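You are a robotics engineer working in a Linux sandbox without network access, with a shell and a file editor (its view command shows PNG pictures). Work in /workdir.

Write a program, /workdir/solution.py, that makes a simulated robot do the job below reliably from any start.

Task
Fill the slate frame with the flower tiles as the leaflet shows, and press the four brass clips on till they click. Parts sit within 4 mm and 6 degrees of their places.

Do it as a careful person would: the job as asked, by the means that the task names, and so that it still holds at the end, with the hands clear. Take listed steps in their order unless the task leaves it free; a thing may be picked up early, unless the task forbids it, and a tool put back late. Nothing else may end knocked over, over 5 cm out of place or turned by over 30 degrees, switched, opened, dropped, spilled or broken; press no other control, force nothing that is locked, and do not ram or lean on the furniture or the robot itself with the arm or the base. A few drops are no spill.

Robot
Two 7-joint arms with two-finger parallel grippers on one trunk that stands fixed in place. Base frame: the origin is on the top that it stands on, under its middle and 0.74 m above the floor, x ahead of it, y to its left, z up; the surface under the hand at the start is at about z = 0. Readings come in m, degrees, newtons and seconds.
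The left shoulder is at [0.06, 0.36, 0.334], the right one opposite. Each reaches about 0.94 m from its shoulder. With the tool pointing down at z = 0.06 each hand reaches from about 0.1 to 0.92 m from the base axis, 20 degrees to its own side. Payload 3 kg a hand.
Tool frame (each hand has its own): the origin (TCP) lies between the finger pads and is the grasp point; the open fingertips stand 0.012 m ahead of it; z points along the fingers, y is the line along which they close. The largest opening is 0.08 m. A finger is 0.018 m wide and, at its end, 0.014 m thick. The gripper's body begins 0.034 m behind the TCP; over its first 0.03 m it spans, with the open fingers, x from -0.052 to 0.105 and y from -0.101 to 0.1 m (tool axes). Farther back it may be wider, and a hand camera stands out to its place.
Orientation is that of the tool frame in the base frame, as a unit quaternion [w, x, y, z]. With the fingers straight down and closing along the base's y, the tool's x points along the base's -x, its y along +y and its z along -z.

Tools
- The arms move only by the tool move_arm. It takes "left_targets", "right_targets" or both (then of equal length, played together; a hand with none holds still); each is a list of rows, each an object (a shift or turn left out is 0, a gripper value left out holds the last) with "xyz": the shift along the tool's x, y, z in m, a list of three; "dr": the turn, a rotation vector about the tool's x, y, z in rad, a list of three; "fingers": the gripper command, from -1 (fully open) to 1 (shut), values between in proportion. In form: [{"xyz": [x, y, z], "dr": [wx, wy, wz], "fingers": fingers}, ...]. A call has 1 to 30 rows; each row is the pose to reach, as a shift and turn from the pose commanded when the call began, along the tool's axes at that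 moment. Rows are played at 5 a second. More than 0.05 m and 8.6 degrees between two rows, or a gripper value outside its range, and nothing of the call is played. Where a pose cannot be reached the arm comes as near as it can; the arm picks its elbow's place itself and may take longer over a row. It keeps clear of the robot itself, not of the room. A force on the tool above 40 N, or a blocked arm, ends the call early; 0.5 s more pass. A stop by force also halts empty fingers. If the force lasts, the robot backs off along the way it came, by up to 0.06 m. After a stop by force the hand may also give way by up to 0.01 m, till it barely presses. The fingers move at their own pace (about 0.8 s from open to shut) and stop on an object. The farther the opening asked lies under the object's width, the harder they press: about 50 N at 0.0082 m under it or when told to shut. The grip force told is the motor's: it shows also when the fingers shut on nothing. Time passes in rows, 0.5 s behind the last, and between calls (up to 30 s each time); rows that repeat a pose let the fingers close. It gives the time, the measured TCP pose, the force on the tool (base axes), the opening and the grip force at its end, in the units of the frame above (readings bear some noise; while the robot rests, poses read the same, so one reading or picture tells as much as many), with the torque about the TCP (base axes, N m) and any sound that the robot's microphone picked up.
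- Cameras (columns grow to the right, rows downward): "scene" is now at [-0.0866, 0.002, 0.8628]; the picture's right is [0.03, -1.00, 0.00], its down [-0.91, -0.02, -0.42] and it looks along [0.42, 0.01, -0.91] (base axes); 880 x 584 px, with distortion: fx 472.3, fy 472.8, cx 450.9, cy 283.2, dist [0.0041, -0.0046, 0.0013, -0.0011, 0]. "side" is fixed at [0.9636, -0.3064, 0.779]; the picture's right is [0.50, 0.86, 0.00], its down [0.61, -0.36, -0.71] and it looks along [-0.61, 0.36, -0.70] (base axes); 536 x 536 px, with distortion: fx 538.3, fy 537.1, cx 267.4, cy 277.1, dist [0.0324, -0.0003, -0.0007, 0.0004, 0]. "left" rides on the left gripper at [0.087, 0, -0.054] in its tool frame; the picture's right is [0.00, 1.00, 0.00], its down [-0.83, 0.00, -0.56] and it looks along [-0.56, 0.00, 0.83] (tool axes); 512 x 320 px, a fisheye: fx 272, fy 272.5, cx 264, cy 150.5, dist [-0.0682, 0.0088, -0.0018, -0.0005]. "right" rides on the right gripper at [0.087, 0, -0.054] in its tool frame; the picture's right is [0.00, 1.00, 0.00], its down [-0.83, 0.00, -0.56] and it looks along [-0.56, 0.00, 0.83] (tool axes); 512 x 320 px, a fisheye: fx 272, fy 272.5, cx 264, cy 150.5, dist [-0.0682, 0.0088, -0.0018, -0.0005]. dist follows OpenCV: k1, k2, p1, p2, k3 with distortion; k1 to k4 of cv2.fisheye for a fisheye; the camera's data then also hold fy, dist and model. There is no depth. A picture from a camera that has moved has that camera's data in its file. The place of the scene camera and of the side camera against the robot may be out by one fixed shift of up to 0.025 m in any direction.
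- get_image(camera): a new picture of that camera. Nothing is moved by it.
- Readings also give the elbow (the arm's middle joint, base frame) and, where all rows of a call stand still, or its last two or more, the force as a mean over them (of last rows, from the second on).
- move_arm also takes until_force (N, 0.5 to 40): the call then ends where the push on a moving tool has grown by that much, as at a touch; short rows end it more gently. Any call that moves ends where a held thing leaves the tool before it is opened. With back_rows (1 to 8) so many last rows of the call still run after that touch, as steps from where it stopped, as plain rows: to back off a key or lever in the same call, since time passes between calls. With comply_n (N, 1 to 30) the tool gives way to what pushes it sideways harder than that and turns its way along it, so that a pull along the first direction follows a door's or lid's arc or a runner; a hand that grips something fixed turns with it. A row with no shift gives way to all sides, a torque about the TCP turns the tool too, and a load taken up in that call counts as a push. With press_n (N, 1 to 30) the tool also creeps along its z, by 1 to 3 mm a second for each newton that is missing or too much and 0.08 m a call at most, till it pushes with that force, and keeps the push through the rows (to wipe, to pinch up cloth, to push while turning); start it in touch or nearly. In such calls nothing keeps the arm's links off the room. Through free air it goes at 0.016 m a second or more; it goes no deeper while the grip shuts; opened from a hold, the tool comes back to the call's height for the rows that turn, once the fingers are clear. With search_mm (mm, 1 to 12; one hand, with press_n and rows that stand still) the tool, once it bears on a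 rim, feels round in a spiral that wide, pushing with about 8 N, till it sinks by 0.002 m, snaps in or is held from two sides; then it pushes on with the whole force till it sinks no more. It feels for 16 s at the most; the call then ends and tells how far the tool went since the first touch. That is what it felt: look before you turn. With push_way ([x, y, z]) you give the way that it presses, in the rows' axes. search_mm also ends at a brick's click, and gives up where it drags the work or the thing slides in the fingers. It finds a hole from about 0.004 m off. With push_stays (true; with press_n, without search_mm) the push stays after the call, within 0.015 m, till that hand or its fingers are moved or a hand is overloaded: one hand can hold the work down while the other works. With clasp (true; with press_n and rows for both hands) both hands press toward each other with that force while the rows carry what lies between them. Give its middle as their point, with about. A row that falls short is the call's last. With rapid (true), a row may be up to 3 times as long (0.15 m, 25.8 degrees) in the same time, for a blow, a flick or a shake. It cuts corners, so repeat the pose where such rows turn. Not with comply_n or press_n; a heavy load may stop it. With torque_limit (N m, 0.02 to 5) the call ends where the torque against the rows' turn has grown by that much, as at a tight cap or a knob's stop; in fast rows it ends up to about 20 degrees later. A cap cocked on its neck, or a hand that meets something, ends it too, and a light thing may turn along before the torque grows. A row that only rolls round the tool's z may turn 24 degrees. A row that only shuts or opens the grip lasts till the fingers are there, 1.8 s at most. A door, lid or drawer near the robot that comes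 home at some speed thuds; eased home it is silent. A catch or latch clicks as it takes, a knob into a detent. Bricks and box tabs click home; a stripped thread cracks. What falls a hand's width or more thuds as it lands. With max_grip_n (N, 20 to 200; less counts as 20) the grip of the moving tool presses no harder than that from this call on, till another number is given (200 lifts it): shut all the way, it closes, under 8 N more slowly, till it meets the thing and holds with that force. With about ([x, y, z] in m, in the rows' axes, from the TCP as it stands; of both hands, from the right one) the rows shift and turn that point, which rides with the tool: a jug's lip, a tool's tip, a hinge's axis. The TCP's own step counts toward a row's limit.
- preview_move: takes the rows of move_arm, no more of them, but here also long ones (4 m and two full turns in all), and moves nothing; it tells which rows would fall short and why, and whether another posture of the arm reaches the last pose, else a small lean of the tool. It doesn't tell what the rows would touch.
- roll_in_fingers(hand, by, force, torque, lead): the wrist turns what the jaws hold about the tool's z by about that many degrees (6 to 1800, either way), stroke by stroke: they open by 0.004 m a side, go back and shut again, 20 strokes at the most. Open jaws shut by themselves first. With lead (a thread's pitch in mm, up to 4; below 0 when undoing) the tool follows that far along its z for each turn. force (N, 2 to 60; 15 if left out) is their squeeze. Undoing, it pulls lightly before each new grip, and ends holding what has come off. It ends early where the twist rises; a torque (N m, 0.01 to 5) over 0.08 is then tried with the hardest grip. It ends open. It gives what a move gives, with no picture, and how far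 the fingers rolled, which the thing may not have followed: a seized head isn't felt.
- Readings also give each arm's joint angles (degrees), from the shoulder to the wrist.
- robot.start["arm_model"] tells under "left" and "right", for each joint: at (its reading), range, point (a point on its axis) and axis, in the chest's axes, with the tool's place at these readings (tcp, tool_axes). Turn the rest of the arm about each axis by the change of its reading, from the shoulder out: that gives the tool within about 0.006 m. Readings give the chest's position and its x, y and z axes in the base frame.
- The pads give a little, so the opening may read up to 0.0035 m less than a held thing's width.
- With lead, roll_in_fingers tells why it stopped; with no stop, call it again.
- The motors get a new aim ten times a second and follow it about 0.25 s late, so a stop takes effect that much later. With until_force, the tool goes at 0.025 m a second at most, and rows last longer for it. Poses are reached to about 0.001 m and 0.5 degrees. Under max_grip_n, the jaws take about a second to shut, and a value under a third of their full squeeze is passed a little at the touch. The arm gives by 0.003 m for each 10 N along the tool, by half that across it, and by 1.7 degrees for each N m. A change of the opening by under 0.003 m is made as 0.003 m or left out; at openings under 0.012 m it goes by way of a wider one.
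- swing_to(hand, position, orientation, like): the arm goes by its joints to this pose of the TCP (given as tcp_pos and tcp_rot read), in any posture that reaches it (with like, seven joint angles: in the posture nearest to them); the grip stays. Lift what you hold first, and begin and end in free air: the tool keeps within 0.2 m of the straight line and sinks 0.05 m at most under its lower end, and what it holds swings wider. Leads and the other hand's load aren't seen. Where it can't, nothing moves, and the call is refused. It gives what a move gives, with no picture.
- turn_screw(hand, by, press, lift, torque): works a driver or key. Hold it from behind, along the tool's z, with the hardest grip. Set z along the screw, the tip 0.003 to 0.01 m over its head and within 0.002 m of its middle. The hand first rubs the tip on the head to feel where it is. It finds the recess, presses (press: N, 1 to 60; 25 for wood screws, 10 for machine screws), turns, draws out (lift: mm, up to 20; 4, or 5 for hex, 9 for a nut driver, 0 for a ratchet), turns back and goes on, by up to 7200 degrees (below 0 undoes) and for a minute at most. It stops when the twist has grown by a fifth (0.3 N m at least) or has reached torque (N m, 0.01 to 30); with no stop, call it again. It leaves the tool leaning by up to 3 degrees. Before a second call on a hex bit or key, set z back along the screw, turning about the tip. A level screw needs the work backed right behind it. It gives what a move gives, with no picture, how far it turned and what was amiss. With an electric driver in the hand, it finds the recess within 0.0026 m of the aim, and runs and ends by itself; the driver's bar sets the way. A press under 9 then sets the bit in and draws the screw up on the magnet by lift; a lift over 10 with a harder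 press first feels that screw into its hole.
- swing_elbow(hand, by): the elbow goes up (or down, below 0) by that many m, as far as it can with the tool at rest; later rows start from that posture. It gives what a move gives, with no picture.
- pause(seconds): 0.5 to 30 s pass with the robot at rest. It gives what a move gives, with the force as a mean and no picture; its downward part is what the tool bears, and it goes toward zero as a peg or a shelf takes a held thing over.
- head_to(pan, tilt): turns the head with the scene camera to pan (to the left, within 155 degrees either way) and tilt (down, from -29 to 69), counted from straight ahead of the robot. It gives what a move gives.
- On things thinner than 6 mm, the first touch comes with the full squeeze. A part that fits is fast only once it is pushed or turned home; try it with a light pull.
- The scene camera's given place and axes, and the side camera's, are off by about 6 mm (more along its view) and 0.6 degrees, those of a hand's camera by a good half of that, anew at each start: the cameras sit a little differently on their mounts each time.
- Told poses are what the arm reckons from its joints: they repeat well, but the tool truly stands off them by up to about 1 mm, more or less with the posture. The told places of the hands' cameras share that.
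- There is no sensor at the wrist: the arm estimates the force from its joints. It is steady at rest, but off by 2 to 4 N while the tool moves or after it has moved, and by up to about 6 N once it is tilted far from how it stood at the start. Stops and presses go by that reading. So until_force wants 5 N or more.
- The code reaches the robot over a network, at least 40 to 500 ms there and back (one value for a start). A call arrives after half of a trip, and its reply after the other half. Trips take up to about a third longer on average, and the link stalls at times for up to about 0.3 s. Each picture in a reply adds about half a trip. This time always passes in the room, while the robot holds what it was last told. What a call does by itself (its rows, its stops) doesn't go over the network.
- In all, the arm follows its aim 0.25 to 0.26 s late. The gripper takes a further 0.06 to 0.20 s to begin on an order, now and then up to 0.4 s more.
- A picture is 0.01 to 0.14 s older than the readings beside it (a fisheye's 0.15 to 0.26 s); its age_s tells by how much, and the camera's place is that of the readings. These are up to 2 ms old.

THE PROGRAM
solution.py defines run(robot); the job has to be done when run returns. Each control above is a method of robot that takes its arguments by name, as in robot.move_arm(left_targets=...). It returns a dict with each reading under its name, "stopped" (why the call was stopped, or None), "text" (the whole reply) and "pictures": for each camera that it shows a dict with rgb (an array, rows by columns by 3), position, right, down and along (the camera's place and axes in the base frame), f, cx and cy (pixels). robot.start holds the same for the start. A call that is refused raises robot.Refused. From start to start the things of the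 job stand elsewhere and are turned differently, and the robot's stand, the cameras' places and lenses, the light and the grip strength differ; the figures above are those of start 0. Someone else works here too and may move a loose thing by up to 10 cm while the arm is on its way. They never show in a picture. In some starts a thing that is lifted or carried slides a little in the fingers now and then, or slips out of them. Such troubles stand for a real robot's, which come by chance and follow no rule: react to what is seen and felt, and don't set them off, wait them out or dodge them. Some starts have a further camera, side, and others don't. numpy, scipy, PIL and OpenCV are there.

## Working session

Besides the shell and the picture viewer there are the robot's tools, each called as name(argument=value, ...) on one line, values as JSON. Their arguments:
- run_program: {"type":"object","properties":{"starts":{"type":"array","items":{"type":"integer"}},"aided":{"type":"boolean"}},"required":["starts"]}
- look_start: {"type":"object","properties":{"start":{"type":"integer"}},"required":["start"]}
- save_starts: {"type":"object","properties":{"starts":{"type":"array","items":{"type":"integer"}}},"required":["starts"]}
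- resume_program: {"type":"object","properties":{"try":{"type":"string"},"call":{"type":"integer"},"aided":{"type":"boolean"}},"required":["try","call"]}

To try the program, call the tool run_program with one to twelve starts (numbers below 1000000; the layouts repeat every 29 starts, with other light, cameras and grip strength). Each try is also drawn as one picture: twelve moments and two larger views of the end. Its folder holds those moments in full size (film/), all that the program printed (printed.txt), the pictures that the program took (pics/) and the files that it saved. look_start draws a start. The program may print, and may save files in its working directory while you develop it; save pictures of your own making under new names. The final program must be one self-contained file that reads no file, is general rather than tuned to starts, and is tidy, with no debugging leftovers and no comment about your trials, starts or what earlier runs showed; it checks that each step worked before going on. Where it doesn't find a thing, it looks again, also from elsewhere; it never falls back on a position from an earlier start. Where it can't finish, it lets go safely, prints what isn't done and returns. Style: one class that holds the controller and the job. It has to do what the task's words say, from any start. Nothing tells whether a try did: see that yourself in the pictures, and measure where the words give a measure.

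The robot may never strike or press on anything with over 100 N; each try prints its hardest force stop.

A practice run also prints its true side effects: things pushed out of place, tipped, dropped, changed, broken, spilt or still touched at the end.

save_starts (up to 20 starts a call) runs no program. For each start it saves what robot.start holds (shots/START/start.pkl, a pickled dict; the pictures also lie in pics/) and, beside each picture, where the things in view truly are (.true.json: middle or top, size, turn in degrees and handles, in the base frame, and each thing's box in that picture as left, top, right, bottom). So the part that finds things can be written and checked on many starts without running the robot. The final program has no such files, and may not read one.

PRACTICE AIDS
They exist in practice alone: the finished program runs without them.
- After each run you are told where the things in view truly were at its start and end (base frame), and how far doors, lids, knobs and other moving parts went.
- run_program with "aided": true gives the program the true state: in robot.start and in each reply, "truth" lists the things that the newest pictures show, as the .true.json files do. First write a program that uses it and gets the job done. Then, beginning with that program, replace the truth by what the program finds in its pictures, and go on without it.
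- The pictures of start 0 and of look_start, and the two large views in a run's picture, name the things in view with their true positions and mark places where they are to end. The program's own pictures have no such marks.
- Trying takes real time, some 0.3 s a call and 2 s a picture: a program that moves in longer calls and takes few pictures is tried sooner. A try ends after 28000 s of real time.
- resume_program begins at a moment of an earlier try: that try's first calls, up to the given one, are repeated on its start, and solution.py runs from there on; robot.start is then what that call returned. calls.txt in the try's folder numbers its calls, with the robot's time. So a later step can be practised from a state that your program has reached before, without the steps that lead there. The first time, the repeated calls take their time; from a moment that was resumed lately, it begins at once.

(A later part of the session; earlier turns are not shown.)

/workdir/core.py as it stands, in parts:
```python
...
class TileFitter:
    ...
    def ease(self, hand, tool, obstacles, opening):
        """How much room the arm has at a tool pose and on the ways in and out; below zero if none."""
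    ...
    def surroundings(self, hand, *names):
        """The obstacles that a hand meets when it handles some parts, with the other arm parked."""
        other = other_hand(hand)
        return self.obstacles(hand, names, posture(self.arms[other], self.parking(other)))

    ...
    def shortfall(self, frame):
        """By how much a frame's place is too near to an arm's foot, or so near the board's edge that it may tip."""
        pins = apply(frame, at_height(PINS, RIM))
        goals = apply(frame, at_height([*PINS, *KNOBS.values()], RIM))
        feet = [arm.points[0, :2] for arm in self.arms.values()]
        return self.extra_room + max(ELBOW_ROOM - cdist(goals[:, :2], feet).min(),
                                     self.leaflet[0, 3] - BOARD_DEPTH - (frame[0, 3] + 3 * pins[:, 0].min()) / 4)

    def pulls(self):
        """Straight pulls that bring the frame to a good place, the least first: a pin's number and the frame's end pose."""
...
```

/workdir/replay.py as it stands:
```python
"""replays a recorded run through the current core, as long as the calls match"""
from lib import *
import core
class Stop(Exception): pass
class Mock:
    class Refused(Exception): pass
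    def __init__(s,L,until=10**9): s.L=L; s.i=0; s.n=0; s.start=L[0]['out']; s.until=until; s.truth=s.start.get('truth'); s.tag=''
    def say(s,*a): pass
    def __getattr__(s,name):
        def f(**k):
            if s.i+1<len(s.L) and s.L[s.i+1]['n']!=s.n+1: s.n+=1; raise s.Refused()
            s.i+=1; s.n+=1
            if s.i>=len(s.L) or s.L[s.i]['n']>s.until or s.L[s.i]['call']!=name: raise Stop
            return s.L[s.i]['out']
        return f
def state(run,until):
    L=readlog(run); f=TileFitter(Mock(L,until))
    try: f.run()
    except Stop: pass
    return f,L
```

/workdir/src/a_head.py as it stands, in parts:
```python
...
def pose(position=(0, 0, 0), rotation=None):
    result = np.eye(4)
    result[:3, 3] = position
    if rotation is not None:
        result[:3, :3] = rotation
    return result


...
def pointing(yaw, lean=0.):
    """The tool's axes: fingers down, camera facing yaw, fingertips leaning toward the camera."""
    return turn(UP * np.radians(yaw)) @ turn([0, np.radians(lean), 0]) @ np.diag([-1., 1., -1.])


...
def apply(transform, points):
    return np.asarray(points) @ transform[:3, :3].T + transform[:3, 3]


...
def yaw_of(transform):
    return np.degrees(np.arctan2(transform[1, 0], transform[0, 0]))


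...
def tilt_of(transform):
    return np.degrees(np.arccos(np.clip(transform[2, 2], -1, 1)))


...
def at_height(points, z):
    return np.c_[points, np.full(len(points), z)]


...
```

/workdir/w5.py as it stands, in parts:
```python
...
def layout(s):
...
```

```bash
cd /workdir && cat src/b_vision.py src/bb_find.py; cat z8.py w5.py
```

```text
# ---------------------------------------------------------------------------------- pictures

def camera_pose(picture):
    left, _, right = np.linalg.svd(np.array([picture[key] for key in ("right", "down", "along")]).T)
    return pose(picture["position"], left @ right)


def make_view(hand, picture, told_mount, mount_error, opening):
    """A hand camera's picture with its corrected pose and a mask of what the gripper covers."""
    told = camera_pose(picture)
    rgb = picture["rgb"].astype(np.float32)
    view = SimpleNamespace(
        hand=hand, rgb=rgb, camera=nudged(told, mount_error),
        tool=told @ inverse(told_mount), focal=np.array([picture["f"], picture["fy"]]),
        centre=np.array([picture["cx"], picture["cy"]]), lens=np.r_[picture["dist"][::-1], 1.])
    view.covered = gripper_mask(view, opening)
    return view


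def project(view, points, camera=None):
    """The pixels at which the fisheye shows points."""
    camera = view.camera if camera is None else camera
    local = (points - camera[:3, 3]) @ camera[:3, :3]
    radius = np.hypot(local[..., 0], local[..., 1]) + 1e-12
    angle = np.minimum(np.arctan2(radius, local[..., 2]), 1.5)
    scale = angle * np.polyval(view.lens, angle ** 2) / radius
    return local[..., :2] * scale[..., None] * view.focal + view.centre


def slant(view, place):
    """The tangent of the angle between the plumb line and the line of sight to a place."""
    return apart(view.camera, place) / (view.camera[2, 3] - place[2, 3])


def sample(image, pixels, method=cv2.INTER_LINEAR, beyond=0):
    pixels = pixels.astype(np.float32)
    return cv2.remap(image, pixels[..., 0], pixels[..., 1], method, borderValue=beyond)


def is_covered(view, pixels):
    found = sample(view.covered, pixels.reshape(-1, 1, 2) if pixels.ndim < 3 else pixels,
                   cv2.INTER_NEAREST, beyond=1)
    return found.reshape(pixels.shape[:-1]) > 0


def gripper_mask(view, opening, margin=.003):
    mask = np.zeros(view.rgb.shape[:2], np.uint8)
    for side in (-1, 1):
        for back, front, half, thick in ((-.008, FINGER_TIP, .009, .014), (-.034, -.008, .011, .028)):
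            block = [(x, side * (opening / 2 + y), z) for x in (-half - margin, half + margin)
                     for y in np.linspace(-margin, thick + margin, 4)
                     for z in np.linspace(back - margin, front + margin, 4)]
            pixels = project(view, apply(view.tool, block)).astype(np.int32)
            cv2.fillConvexPoly(mask, cv2.convexHull(pixels), 1)
    across = np.linspace(-.11, .11, 21)
    body = [(.022, y, -.031) for y in across] + [(.022, y, -.08) for y in across[::-1]]
    cv2.fillPoly(mask, [project(view, apply(view.tool, body)).astype(np.int32)], 1)
    rows, columns = np.indices(mask.shape)
    mask[np.hypot(*((np.dstack([columns, rows]) - view.centre) / view.focal).T).T > .97] = 1
    mask[:3] = mask[-3:] = mask[:, :3] = mask[:, -3:] = 1
    return mask


def chroma(logs):
    return np.stack([logs[..., 0] - logs[..., 1], logs[..., 1] - logs[..., 2]], -1)


# ---------------------------------------------------------------------------------- exact poses

def prism_contour(corners, section, count, eye, glazed=False, hemmed=()):
    """Points on an upright prism's outline as seen from eye, their outward normals, and their doubt.

    Of hemmed sides only the top edge shows. A glazed wall that is seen flatly mirrors its
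    surroundings, so that the edge may show anywhere on it.
    """
    normals = side_normals(corners)
    ahead = ((eye[:2] - corners) * normals).sum(1)
    outermost = section[np.arctan2(section[:, 0] - ahead[:, None], eye[2] - section[:, 1]).argmax(1)]
    mirrors = (ahead > 0) & (ahead < GRAZE * eye[2]) & glazed
    outermost[mirrors] = section[1:3].mean(0)
    vague = mirrors * ahead / eye[2] * TILE_THICK / 2
    outermost[list(hemmed)], vague[list(hemmed)] = section[-2], 0
    shares = .07 + .86 * (np.arange(count)[:, None] + .5) / count
    points = [at_height(a + (b - a) * shares + normal * out, z)
              for a, b, normal, (out, z) in zip(corners, np.roll(corners, -1, 0), normals, outermost)]
    return np.vstack(points), at_height(np.repeat(normals, count, 0), 0.), np.repeat(vague, count)


def contour(name, eye, hemmed):
    """Like prism_contour for a whole part; also tells which points belong to the frame's pins."""
    prisms = [prism_contour(OUTLINES[name], *SECTIONS.get(name, SECTIONS["tile"]), eye, name in CELLS, hemmed)]
    if name == "frame":
        prisms += [prism_contour(circle(PIN_RADIUS, 12) + pin, *SECTIONS["pin"], eye) for pin in PINS]
    points, normals, vague = (np.concatenate(column) for column in zip(*prisms))
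    return points, normals, vague, np.arange(len(points)) >= len(prisms[0][0])


def behind_grip(name, place, points, eye):
    """Which points a tile's knob and flower, or a clip's hat, hide from the eye."""
    points, eye = apply(inverse(place), points), apply(inverse(place), eye)
    hidden = np.zeros(len(points), bool)
    for radius, z in GRIPS.get(name, GRIPS["tile"]):
        share = (z - points[:, 2]) / (eye[2] - points[:, 2])
        crossing = points[:, :2] + share[:, None] * (eye[:2] - points[:, :2])
        hidden |= (share > 0) & (np.linalg.norm(crossing, axis=1) < radius + .0015)
    return hidden


def hidden_by(parts, points, eye):
    """Which points are hidden by tiles and clips, given as pairs of name and pose."""
    hidden = np.zeros(len(points), bool)
    for name, place in parts:
        local, local_eye = apply(inverse(place), points), apply(inverse(place), eye)
        for z in (0., BRIM_THICK if name == "clip" else TILE_THICK):
            share = (z - local[:, 2]) / (local_eye[2] - local[:, 2])
            crossing = local + share[:, None] * (local_eye - local)
            hidden |= (z - local[:, 2] > .0025) & (outside(OUTLINES[name], crossing) < .002)
        hidden |= behind_grip(name, place, points, eye)
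    return hidden


def frame_contrast(profiles, on_pin):
    """The contrast along colour profiles that run from the slate to wood, or from a pin to the slate."""
    red, green, blue = np.moveaxis((profiles + 12) ** 2, 2, 0)
    bright = red + green
    slate = np.median(np.where(on_pin, bright[:, -1] / blue[:, -1], bright[:, 0] / blue[:, 0]))
    warmth = (bright - .9 * slate * blue) / bright.mean(1)[:, None]
    warmth[on_pin] *= -(bright.mean(1)[:, None] / bright)[on_pin] ** .8
    return (warmth[:, 4:] - warmth[:, :-4]) / .12


def part_contrast(profiles, name):
    """The contrast along colour profiles that run out of a part, and how well it suits the part's edge.

    Inside an edge lies the part's own colour, and outside that colour doesn't come back, as it
    does behind a glint.
    """
    tint = chroma(np.log(profiles + 12))
    within = tint[:, :tint.shape[1] // 2 - 2].reshape(-1, 2)
    purest = np.argsort(np.linalg.norm(within - USUAL_WOOD - TINTS[name][1], axis=1))[:len(within) // 2]
    foreign = np.linalg.norm(tint - np.median(within[purest], 0), axis=2)
    beyond = np.minimum.accumulate(foreign[:, ::-1], 1)[:, ::-1]
    inner, outer = foreign[:, :-4], foreign[:, 4:]
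    suits = (outer > inner) / (1 + (inner / .6) ** 2) * ((beyond[:, 4:] + .02) / (outer + .02)) ** 2
    return np.linalg.norm(tint[:, 4:] - tint[:, :-4], axis=2) / .05, suits


def find_edges(view, name, place, camera, reach, others, hemmed):
    """Where the picture shows the part's edges, within reach (pixels) of where they're expected."""
    eye = camera[:3, 3]
    local, normals, vague, on_pin = contour(name, apply(inverse(place), eye), hemmed)
    points = apply(place, local)
    pixels = project(view, points, camera)
    seen = ~(is_covered(view, pixels) | behind_grip(name, place, points, eye)
             | hidden_by(others, points, eye) | (on_pin & (reach > 5)))
    if not seen.any():
        return None
    along = project(view, apply(place, local + 1e-4 * np.cross(UP, normals)), camera) - pixels
    along /= np.linalg.norm(along, axis=1)[:, None]
    across = np.c_[-along[:, 1], along[:, 0]]
    offsets = np.arange(-reach - 2, reach + 2.1, .5)
    lines = pixels[seen, None] + offsets[:, None] * across[seen, None]
    profiles = np.maximum(sum(sample(view.rgb, lines + shift * along[seen, None], cv2.INTER_CUBIC)
                              for shift in (-1, 0, 1)) / 3, 0)
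    if name == "frame":
        contrast = frame_contrast(profiles, on_pin[seen])
        suits = np.ones_like(contrast)
    else:
        contrast, suits = part_contrast(profiles, name)
    before, peak, after, offsets = contrast[:, :-2], contrast[:, 1:-1], contrast[:, 2:], offsets[3:-3]
    score = ((peak > 1) & (peak >= before) & (peak >= after)) * peak * suits[:, 1:-1] * np.exp(-.5 * (offsets / reach) ** 2)
    shifts = offsets + .25 * (before - after) / np.minimum(before - 2 * peak + after, -1e-6)
    shift, sharp = shifts[np.arange(len(score)), score.argmax(1)], score.max(1) > 0
    found = np.flatnonzero(seen)[sharp]
    vague = vague[found] * view.focal[0] / np.linalg.norm(points[found] - eye, axis=1)
    return SimpleNamespace(view=view, expected=(seen & ~on_pin).sum(), local=local[found], across=across[found],
                           on_pin=on_pin[found], noise=np.hypot(1, 3 * vague),
                           pixels=pixels[found] + shift[sharp, None] * across[found])


def fit(views, name, guess, spread, reaches=(6, 3, 2, 2), others=(), hemmed=(), pivot=None, mount_spread=(0,) * 6):
    """The pose that lays a part's edges on those in the pictures.

    It may differ from the guess by about spread: shifts and turns in the axes of the pivot, or in
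    the part's own. Fitted along are the swell of outlines by blur, the arm's small error in each of
    several views, and with a mount_spread the camera's place on the hand. The result also tells
    which share of the expected edge points was met (support), and how uncertain the pose is (doubt).
    """
    spread = np.r_[spread, mount_spread, SWELL, SWELL * (name == "frame"),
                   np.full(3 * len(views), ARM_ERROR * (len(views) > 1))]
    free = np.flatnonzero(spread)
    step, doubt, support, edges = np.zeros(len(spread)), spread.copy(), 0., {}
    pivot = guess if pivot is None else pivot
    offset = inverse(pivot) @ guess

    def posed(trial):
        return nudged(pivot, trial[:6]) @ offset

    def camera(trial, i):
        return pose(trial[14 + 3 * i:17 + 3 * i]) @ nudged(views[i].camera, trial[6:12])

    def misfit(trial):
        place = posed(trial)
        return np.concatenate([
            (((project(e.view, apply(place, e.local), camera(trial, i)) - e.pixels) * e.across).sum(1)
             + trial[12 + e.on_pin]) / e.noise for i, e in edges.items()])

    for reach in reaches:
        edges = {i: find_edges(view, name, posed(step), camera(step, i), reach, others, hemmed)
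                 for i, view in enumerate(views)}
        edges = {i: e for i, e in edges.items() if e}
        if sum(len(e.local) for e in edges.values()) < 6:
            support = 0.
            break
        for _ in range(4):
            errors = misfit(step)
            slopes = np.array([misfit(step + 1e-3 * unit) - errors for unit in np.diag(spread)[free]]).T / 1e-3
            weights = 1 / (1 + (errors / max(.6, reach / 5)) ** 2) / NOISE ** 2
            normal = slopes.T @ (slopes * weights[:, None]) + np.eye(len(free))
            step[free] -= spread[free] * np.linalg.solve(
                normal, slopes.T @ (weights * errors) + step[free] / spread[free])
        met = (np.abs(misfit(step)) < 1.2) & ~np.concatenate([e.on_pin for e in edges.values()])
        support = met.sum() / max(sum(e.expected for e in edges.values()), 1)
        doubt[free] = spread[free] * np.sqrt(np.diag(np.linalg.inv(normal)))
    return SimpleNamespace(pose=posed(step), mount=step[6:12], support=support, doubt=doubt[:6],
                           edges=edges, step=step)


# ---------------------------------------------------------------------------------- finding parts

def top_view(view, size=560):
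    """The picture laid flat on the plane of the tiles' tops, out to 50 degrees from the plumb line."""
    eye = view.camera[:3, 3]
    step = 2.4 * (eye[2] - MAP_HEIGHT) / size
    places = eye[:2] + step * (np.dstack(np.indices((size, size))) - size / 2)
    pixels = project(view, np.dstack([places, np.full((size, size), MAP_HEIGHT)]))
    seen = ~is_covered(view, pixels) & (np.linalg.norm(places - eye[:2], axis=2) < step * (size / 2 - 2))
    logs = np.log(sample(cv2.GaussianBlur(view.rgb, (0, 0), .8), pixels) + 12)
    return SimpleNamespace(eye=eye, step=step, places=places, seen=seen, tint=chroma(logs), shade=logs.mean(2))


def wood_tint(flat):
    """The tint of the board, which fills most of what lies under the camera."""
    near = flat.seen & (np.linalg.norm(flat.places - flat.eye[:2], axis=2) < .4 * flat.eye[2])
    tints = flat.tint[near]
    return np.median(tints[tints.sum(1) > np.percentile(tints.sum(1), 80) - .2], 0)


def surfaces(flat, wood):
    """A mask for each surface in a top view."""
    tints = flat.tint[flat.seen] - wood
    nearest = np.full(flat.seen.shape, -1)
    nearest[flat.seen] = np.argmin([segment_distance(tints, *np.float32(ends)) for ends in TINTS.values()], 0)
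    masks = {name: nearest == list(TINTS.values()).index(ends) for name, ends in TINTS.items()}
    bright = flat.shade - np.median(flat.shade[masks["wood"]] if masks["wood"].any() else flat.shade)
    masks["frame"], masks["paper"] = masks["grey"] & (bright < -.3), masks["grey"] & (bright > -.15)
    return masks


def morph(flat, mask, operation, width):
    size = 2 * int(width / flat.step / 2) + 1
    return cv2.morphologyEx(mask.astype(np.uint8), operation, cv2.getStructuringElement(cv2.MORPH_ELLIPSE, (size, size)))


def resting_ways(name):
    """The ways in which a part may lie: rotations, heights of its origin, and how unusual each is."""
    if name == "clip":
        rests = [((0, 0), z, .02 * abs(z - BOARD_TOP)) for z in SURFACES]
    elif name == "frame":
        rests = [((0, 0), BOARD_TOP, 0.)] + [(.13 * way, BOARD_TOP, .001) for way in circle(1, 4)]
    else:
        rests = [((0, 0), z, .02 * abs(z - BOARD_TOP)) for z in SURFACES]
        rests += [(tilt * way, z, .002 * tilt) for tilt, z in ((.18, .007), (.36, .011)) for way in circle(1, 12)]
    yaws = {"clip": [0], "frame": range(0, 180, 2)}.get(name, range(0, 360, 5))
    return [np.array(column) for column in zip(*(
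        (turn([*tilt, 0]) @ turn(UP * np.radians(yaw)), z, odd) for tilt, z, odd in rests for yaw in yaws))]


def likely_poses(name, flat, rim, sure):
    """Poses, best first and with their misfits, that explain how far a blob's rim reaches each way."""
    rotations, heights, odd = RESTS[name if name in RESTS else "tile"]
    thick = {"frame": RIM, "clip": BRIM_THICK}.get(name, TILE_THICK)
    body = np.vstack([at_height(OUTLINES[name], z) for z in (0, thick)]
                     + [at_height(circle(HAT_RADIUS, 12), CLIP_HEIGHT)] * (name == "clip"))
    ways = circle(1, 36)
    reach = rim @ ways.T
    valid = reach[sure].max(0, initial=-9) > reach.max(0) - flat.step / 2
    valid &= reach[~sure].max(0, initial=-9) < reach.max(0) - flat.step / 2
    if valid.sum() < 20:
        return []
    ways, reach, eye = ways[valid], reach.max(0)[valid], flat.eye
    scale = ((eye[2] - heights) / (eye[2] - MAP_HEIGHT))[:, None]
    origins = eye[:2] + ((rim.min(0) + rim.max(0)) / 2 - eye[:2]) * scale
    turned = body @ rotations.transpose(0, 2, 1)
    solver = np.linalg.pinv(ways)
    for _ in range(3):
        shrink = (eye[2] - MAP_HEIGHT) / (eye[2] - heights[:, None] - turned[..., 2])
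        shadow = eye[:2] + (turned[..., :2] + origins[:, None] - eye[:2]) * shrink[..., None]
        errors = reach + flat.step / 2 - (shadow @ ways.T).max(1)
        origins = origins + errors @ solver.T * scale
    errors -= np.clip(np.median(errors, 1), -flat.step, flat.step)[:, None]
    misfits = np.abs(errors).mean(1) + odd
    poses = []
    for i in np.argsort(misfits)[:200]:
        place = pose([*origins[i], heights[i]], rotations[i])
        if all(np.linalg.norm(difference(place, other)[3:]) > .5 for other, _ in poses):
            poses.append((place, misfits[i]))
    return poses[:4]


def sightings(flat, masks, name):
    """Where a top view seems to show a part: for each blob its likely poses, best blob first."""
    area = cv2.contourArea(OUTLINES[name].astype(np.float32))
    mask = morph(flat, masks[name], cv2.MORPH_OPEN, .009 if name == "frame" else .004)
    versions = [mask, morph(flat, mask, cv2.MORPH_CLOSE, .04 if name == "frame" else .012)]
    unsure = morph(flat, ~flat.seen, cv2.MORPH_DILATE, 5 * flat.step) > 0
    found = []
    for version in versions:
        for outline in cv2.findContours(version, cv2.RETR_EXTERNAL, cv2.CHAIN_APPROX_NONE)[0]:
            if .45 < cv2.contourArea(cv2.convexHull(outline)) * flat.step ** 2 / area < 2.2:
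                columns, rows = outline[:, 0].T
                found.append(likely_poses(name, flat, flat.places[rows, columns], ~unsure[rows, columns]))
    distinct = []
    for poses in sorted(filter(None, found), key=lambda poses: poses[0][1]):
        if all(apart(poses[0][0], other[0][0]) > .02 for other in distinct):
            distinct.append(poses)
    return distinct


def leaflet_foot(flat, masks):
    """How far ahead the leaflet's foot is at each place where a top view shows it."""
    paper = morph(flat, morph(flat, masks["paper"], cv2.MORPH_CLOSE, .02), cv2.MORPH_OPEN, .035)
    paper &= flat.places[..., 0] > flat.eye[0] + .1
    nearest = flat.places[paper.argmax(0)[paper.any(0)], 0, 0]
    return flat.eye[0] + (nearest - flat.eye[0]) * flat.eye[2] / (flat.eye[2] - MAP_HEIGHT)


def fleck_contrast(view, frame):
    """How much darker the frame's floor is at its flecks than it would be the other way round."""
    spots = np.array([FLECKS, -FLECKS]).reshape(-1, 1, 2)
    shades = []
    for radii in ((.001, .002, .0025), (.0045, .0055, .0065)):
        points = spots + np.vstack([circle(radius, 16) for radius in radii])
        pixels = project(view, apply(frame, np.dstack([points, np.full(points.shape[:2], FLOOR)])))
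        shades.append(np.log(sample(view.rgb, pixels).mean(2) + 1).mean(1))
    darker = np.clip(shades[1] - shades[0], -.03, .03) * ~is_covered(view, pixels).any(1)
    return darker[:len(FLECKS)].sum() - darker[len(FLECKS):].sum()


RESTS = {name: resting_ways(name) for name in ("frame", "tile", "clip")}
from w5 import *
def show(s,f):
    fr=f.parts['frame']; t=time.time()
    try: h,a,b=f.plan_pull()
    except Setback as e: print(s,e); return
    e=[e for n,e in f.pulls() if np.linalg.norm(apply(e,[*PINS[n],0])[:2]-b[:2,3])<1e-4][0]
    print(s,'short %.0f'%(1e3*f.shortfall(fr)),h,(a[:2,3]*1e3).round(),'pull',((b-a)[:2,3]*1e3).round(),'head %.0f'%heading(a),'frame',((e-fr)[:2,3]*1e3).round(),'%.0f deg %.1fs'%(difference(fr,e)[5]*57.3,time.time()-t))
for s in range(29):
    f=layout(s)
    if f.shortfall(f.parts['frame'])>.005: show(s,f)
f,v=case('025_start21',380); show('moved',f)
import json,glob
from lib import *
from replay import Mock
def layout(s):
    T={}
    for fn in glob.glob(f'shots/{s}/pics/*.true.json'):
        for t in json.load(open(fn))['things']:
            k=t['name']+str(t['centre']); T.setdefault(k,t)
    T=list(T.values()); st=pickle.load(open(f'shots/{s}/start.pkl','rb')); f=TileFitter(Mock([dict(out=st)]))
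    lf=tru(T,'leaflet')[0]; f.leaflet=level((lf['centre'][0]-.0965,0,0)); k=0
    for t in T:
        if 'size' not in t: continue
        n=t['name'].split()[0]; p=true_pose(t)
        if n in CELLS:
            if t['tilt']>3:
                side=abs(t['centre'][1]-lf['centre'][1])>.40 and t['centre'][0]>.24
                ax=np.array([-np.sign(t['centre'][1]),0,0]) if side else np.array([0,-1.,0]); c=np.array(t['centre'])
                p=pose(c)@pose(rotation=turn(ax*np.radians(t['tilt'])))@pose(-c)@p
            else: p[2,3]=round(p[2,3]/.012)*.012
            f.parts[n]=p
        elif n=='slate': p[2,3]=.012; f.parts['frame']=p
        elif n=='brass': k+=1; f.parts[f'clip {k}']=p
    return f
if __name__=='__main__':
  for s in range(29):
    f=layout(s); out=[]
    for n in [*TILE_ORDER,*CLIPS]:
        if n not in f.parts: out.append(n+' unseen'); continue
        p=f.parts[n]; best=(-1,)
        for leans in ((0,),(12,-12),(24,-24),(36,),(45,),(55,),(62,),(70,)):
            e=f.holds(n,p,product(HANDS,range(0,360,15),leans),grip_of(n).approach)
            if e: w=max(e,key=e.get); best=max(best,(e[w],w))
            if best[0]>.006: break
        if best[0]<.006 or abs(best[1][2])>24: out.append('%s (%.0f,%.0f) t%.0f r%.0f: %s'%(n,p[0,3]*1e3,p[1,3]*1e3,tilt_of(p),1e3*np.hypot(p[0,3]-.06,abs(p[1,3])-.36),'NONE' if best[0]<0 else '%.0f %s%d'%(best[0]*1e3,best[1][0][0],best[1][2])))
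    if out: print(s,'; '.join(out),flush=True)
```

```bash
cd /workdir && cat > z9.py <<'E'
from w5 import *
for s in (8,10,14):
    f=layout(s); fr=f.parts['frame']; P=f.pulls()
    print(s,'frame',(fr[:2,3]*1e3).round(),round(yaw_of(fr)),'tilt',round(tilt_of(fr),1),'foot',round(f.leaflet[0,3],3),'short',round(f.shortfall(fr)*1e3),len(P),[n for n,e in P])
    print('  pins',(apply(fr,at_height(PINS,RIM))[:,:2]*1e3).round().tolist())
    for number in range(4):
        name=CLIPS[number]
        grip = pose([*PINS[number], RIM + FINGER_TIP + .002])
        print('  ',number,[(hand,round(1e3*max(f.ease(hand,pose((fr@grip)[:3,3],pointing(y)),f.surroundings(hand,name),CLIP_GRIP.approach) for y in YAWS[::2]),1)) for hand in HANDS])
E
python3 z9.py
```

```text
8 frame [ 263. -201.] 167 tilt 0.0 foot 0.562 short 22 19 [2, 2, 2, 2, 2, 2, 2, 2, 3, 2, 0, 3, 0, 0, 2, 3, 0, 0, 0]
  pins [[303.0, -276.0], [194.0, -251.0], [332.0, -151.0], [223.0, -126.0]]
   0 [('left', np.float64(1.4)), ('right', -1000.0)]
   1 [('left', np.float64(1.0)), ('right', -1000.0)]
   2 [('left', np.float64(1.4)), ('right', np.float64(1.4))]
   3 [('left', np.float64(1.4)), ('right', -1000.0)]
10 frame [ 229. -145.] 174 tilt 0.0 foot 0.556 short 28 16 [2, 2, 2, 0, 2, 2, 2, 0, 0, 2, 2, 0, 0, 2, 0, 3]
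  pins [[278.0, -215.0], [167.0, -203.0], [291.0, -87.0], [180.0, -75.0]]
   0 [('left', np.float64(1.7)), ('right', -1000.0)]
   1 [('left', np.float64(1.0)), ('right', -1000.0)]
   2 [('left', np.float64(1.9)), ('right', np.float64(1.9))]
   3 [('left', np.float64(1.7)), ('right', -1000.0)]
14 frame [ 242. -167.] 167 tilt 0.0 foot 0.56 short 25 18 [2, 2, 2, 2, 2, 2, 0, 2, 2, 0, 2, 0, 0, 3, 2, 3, 0, 3]
  pins [[282.0, -242.0], [173.0, -217.0], [311.0, -117.0], [202.0, -92.0]]
   0 [('left', np.float64(1.4)), ('right', -1000.0)]
   1 [('left', np.float64(1.0)), ('right', -1000.0)]
   2 [('left', np.float64(1.3)), ('right', np.float64(1.4))]
   3 [('left', np.float64(1.4)), ('right', -1000.0)]
```

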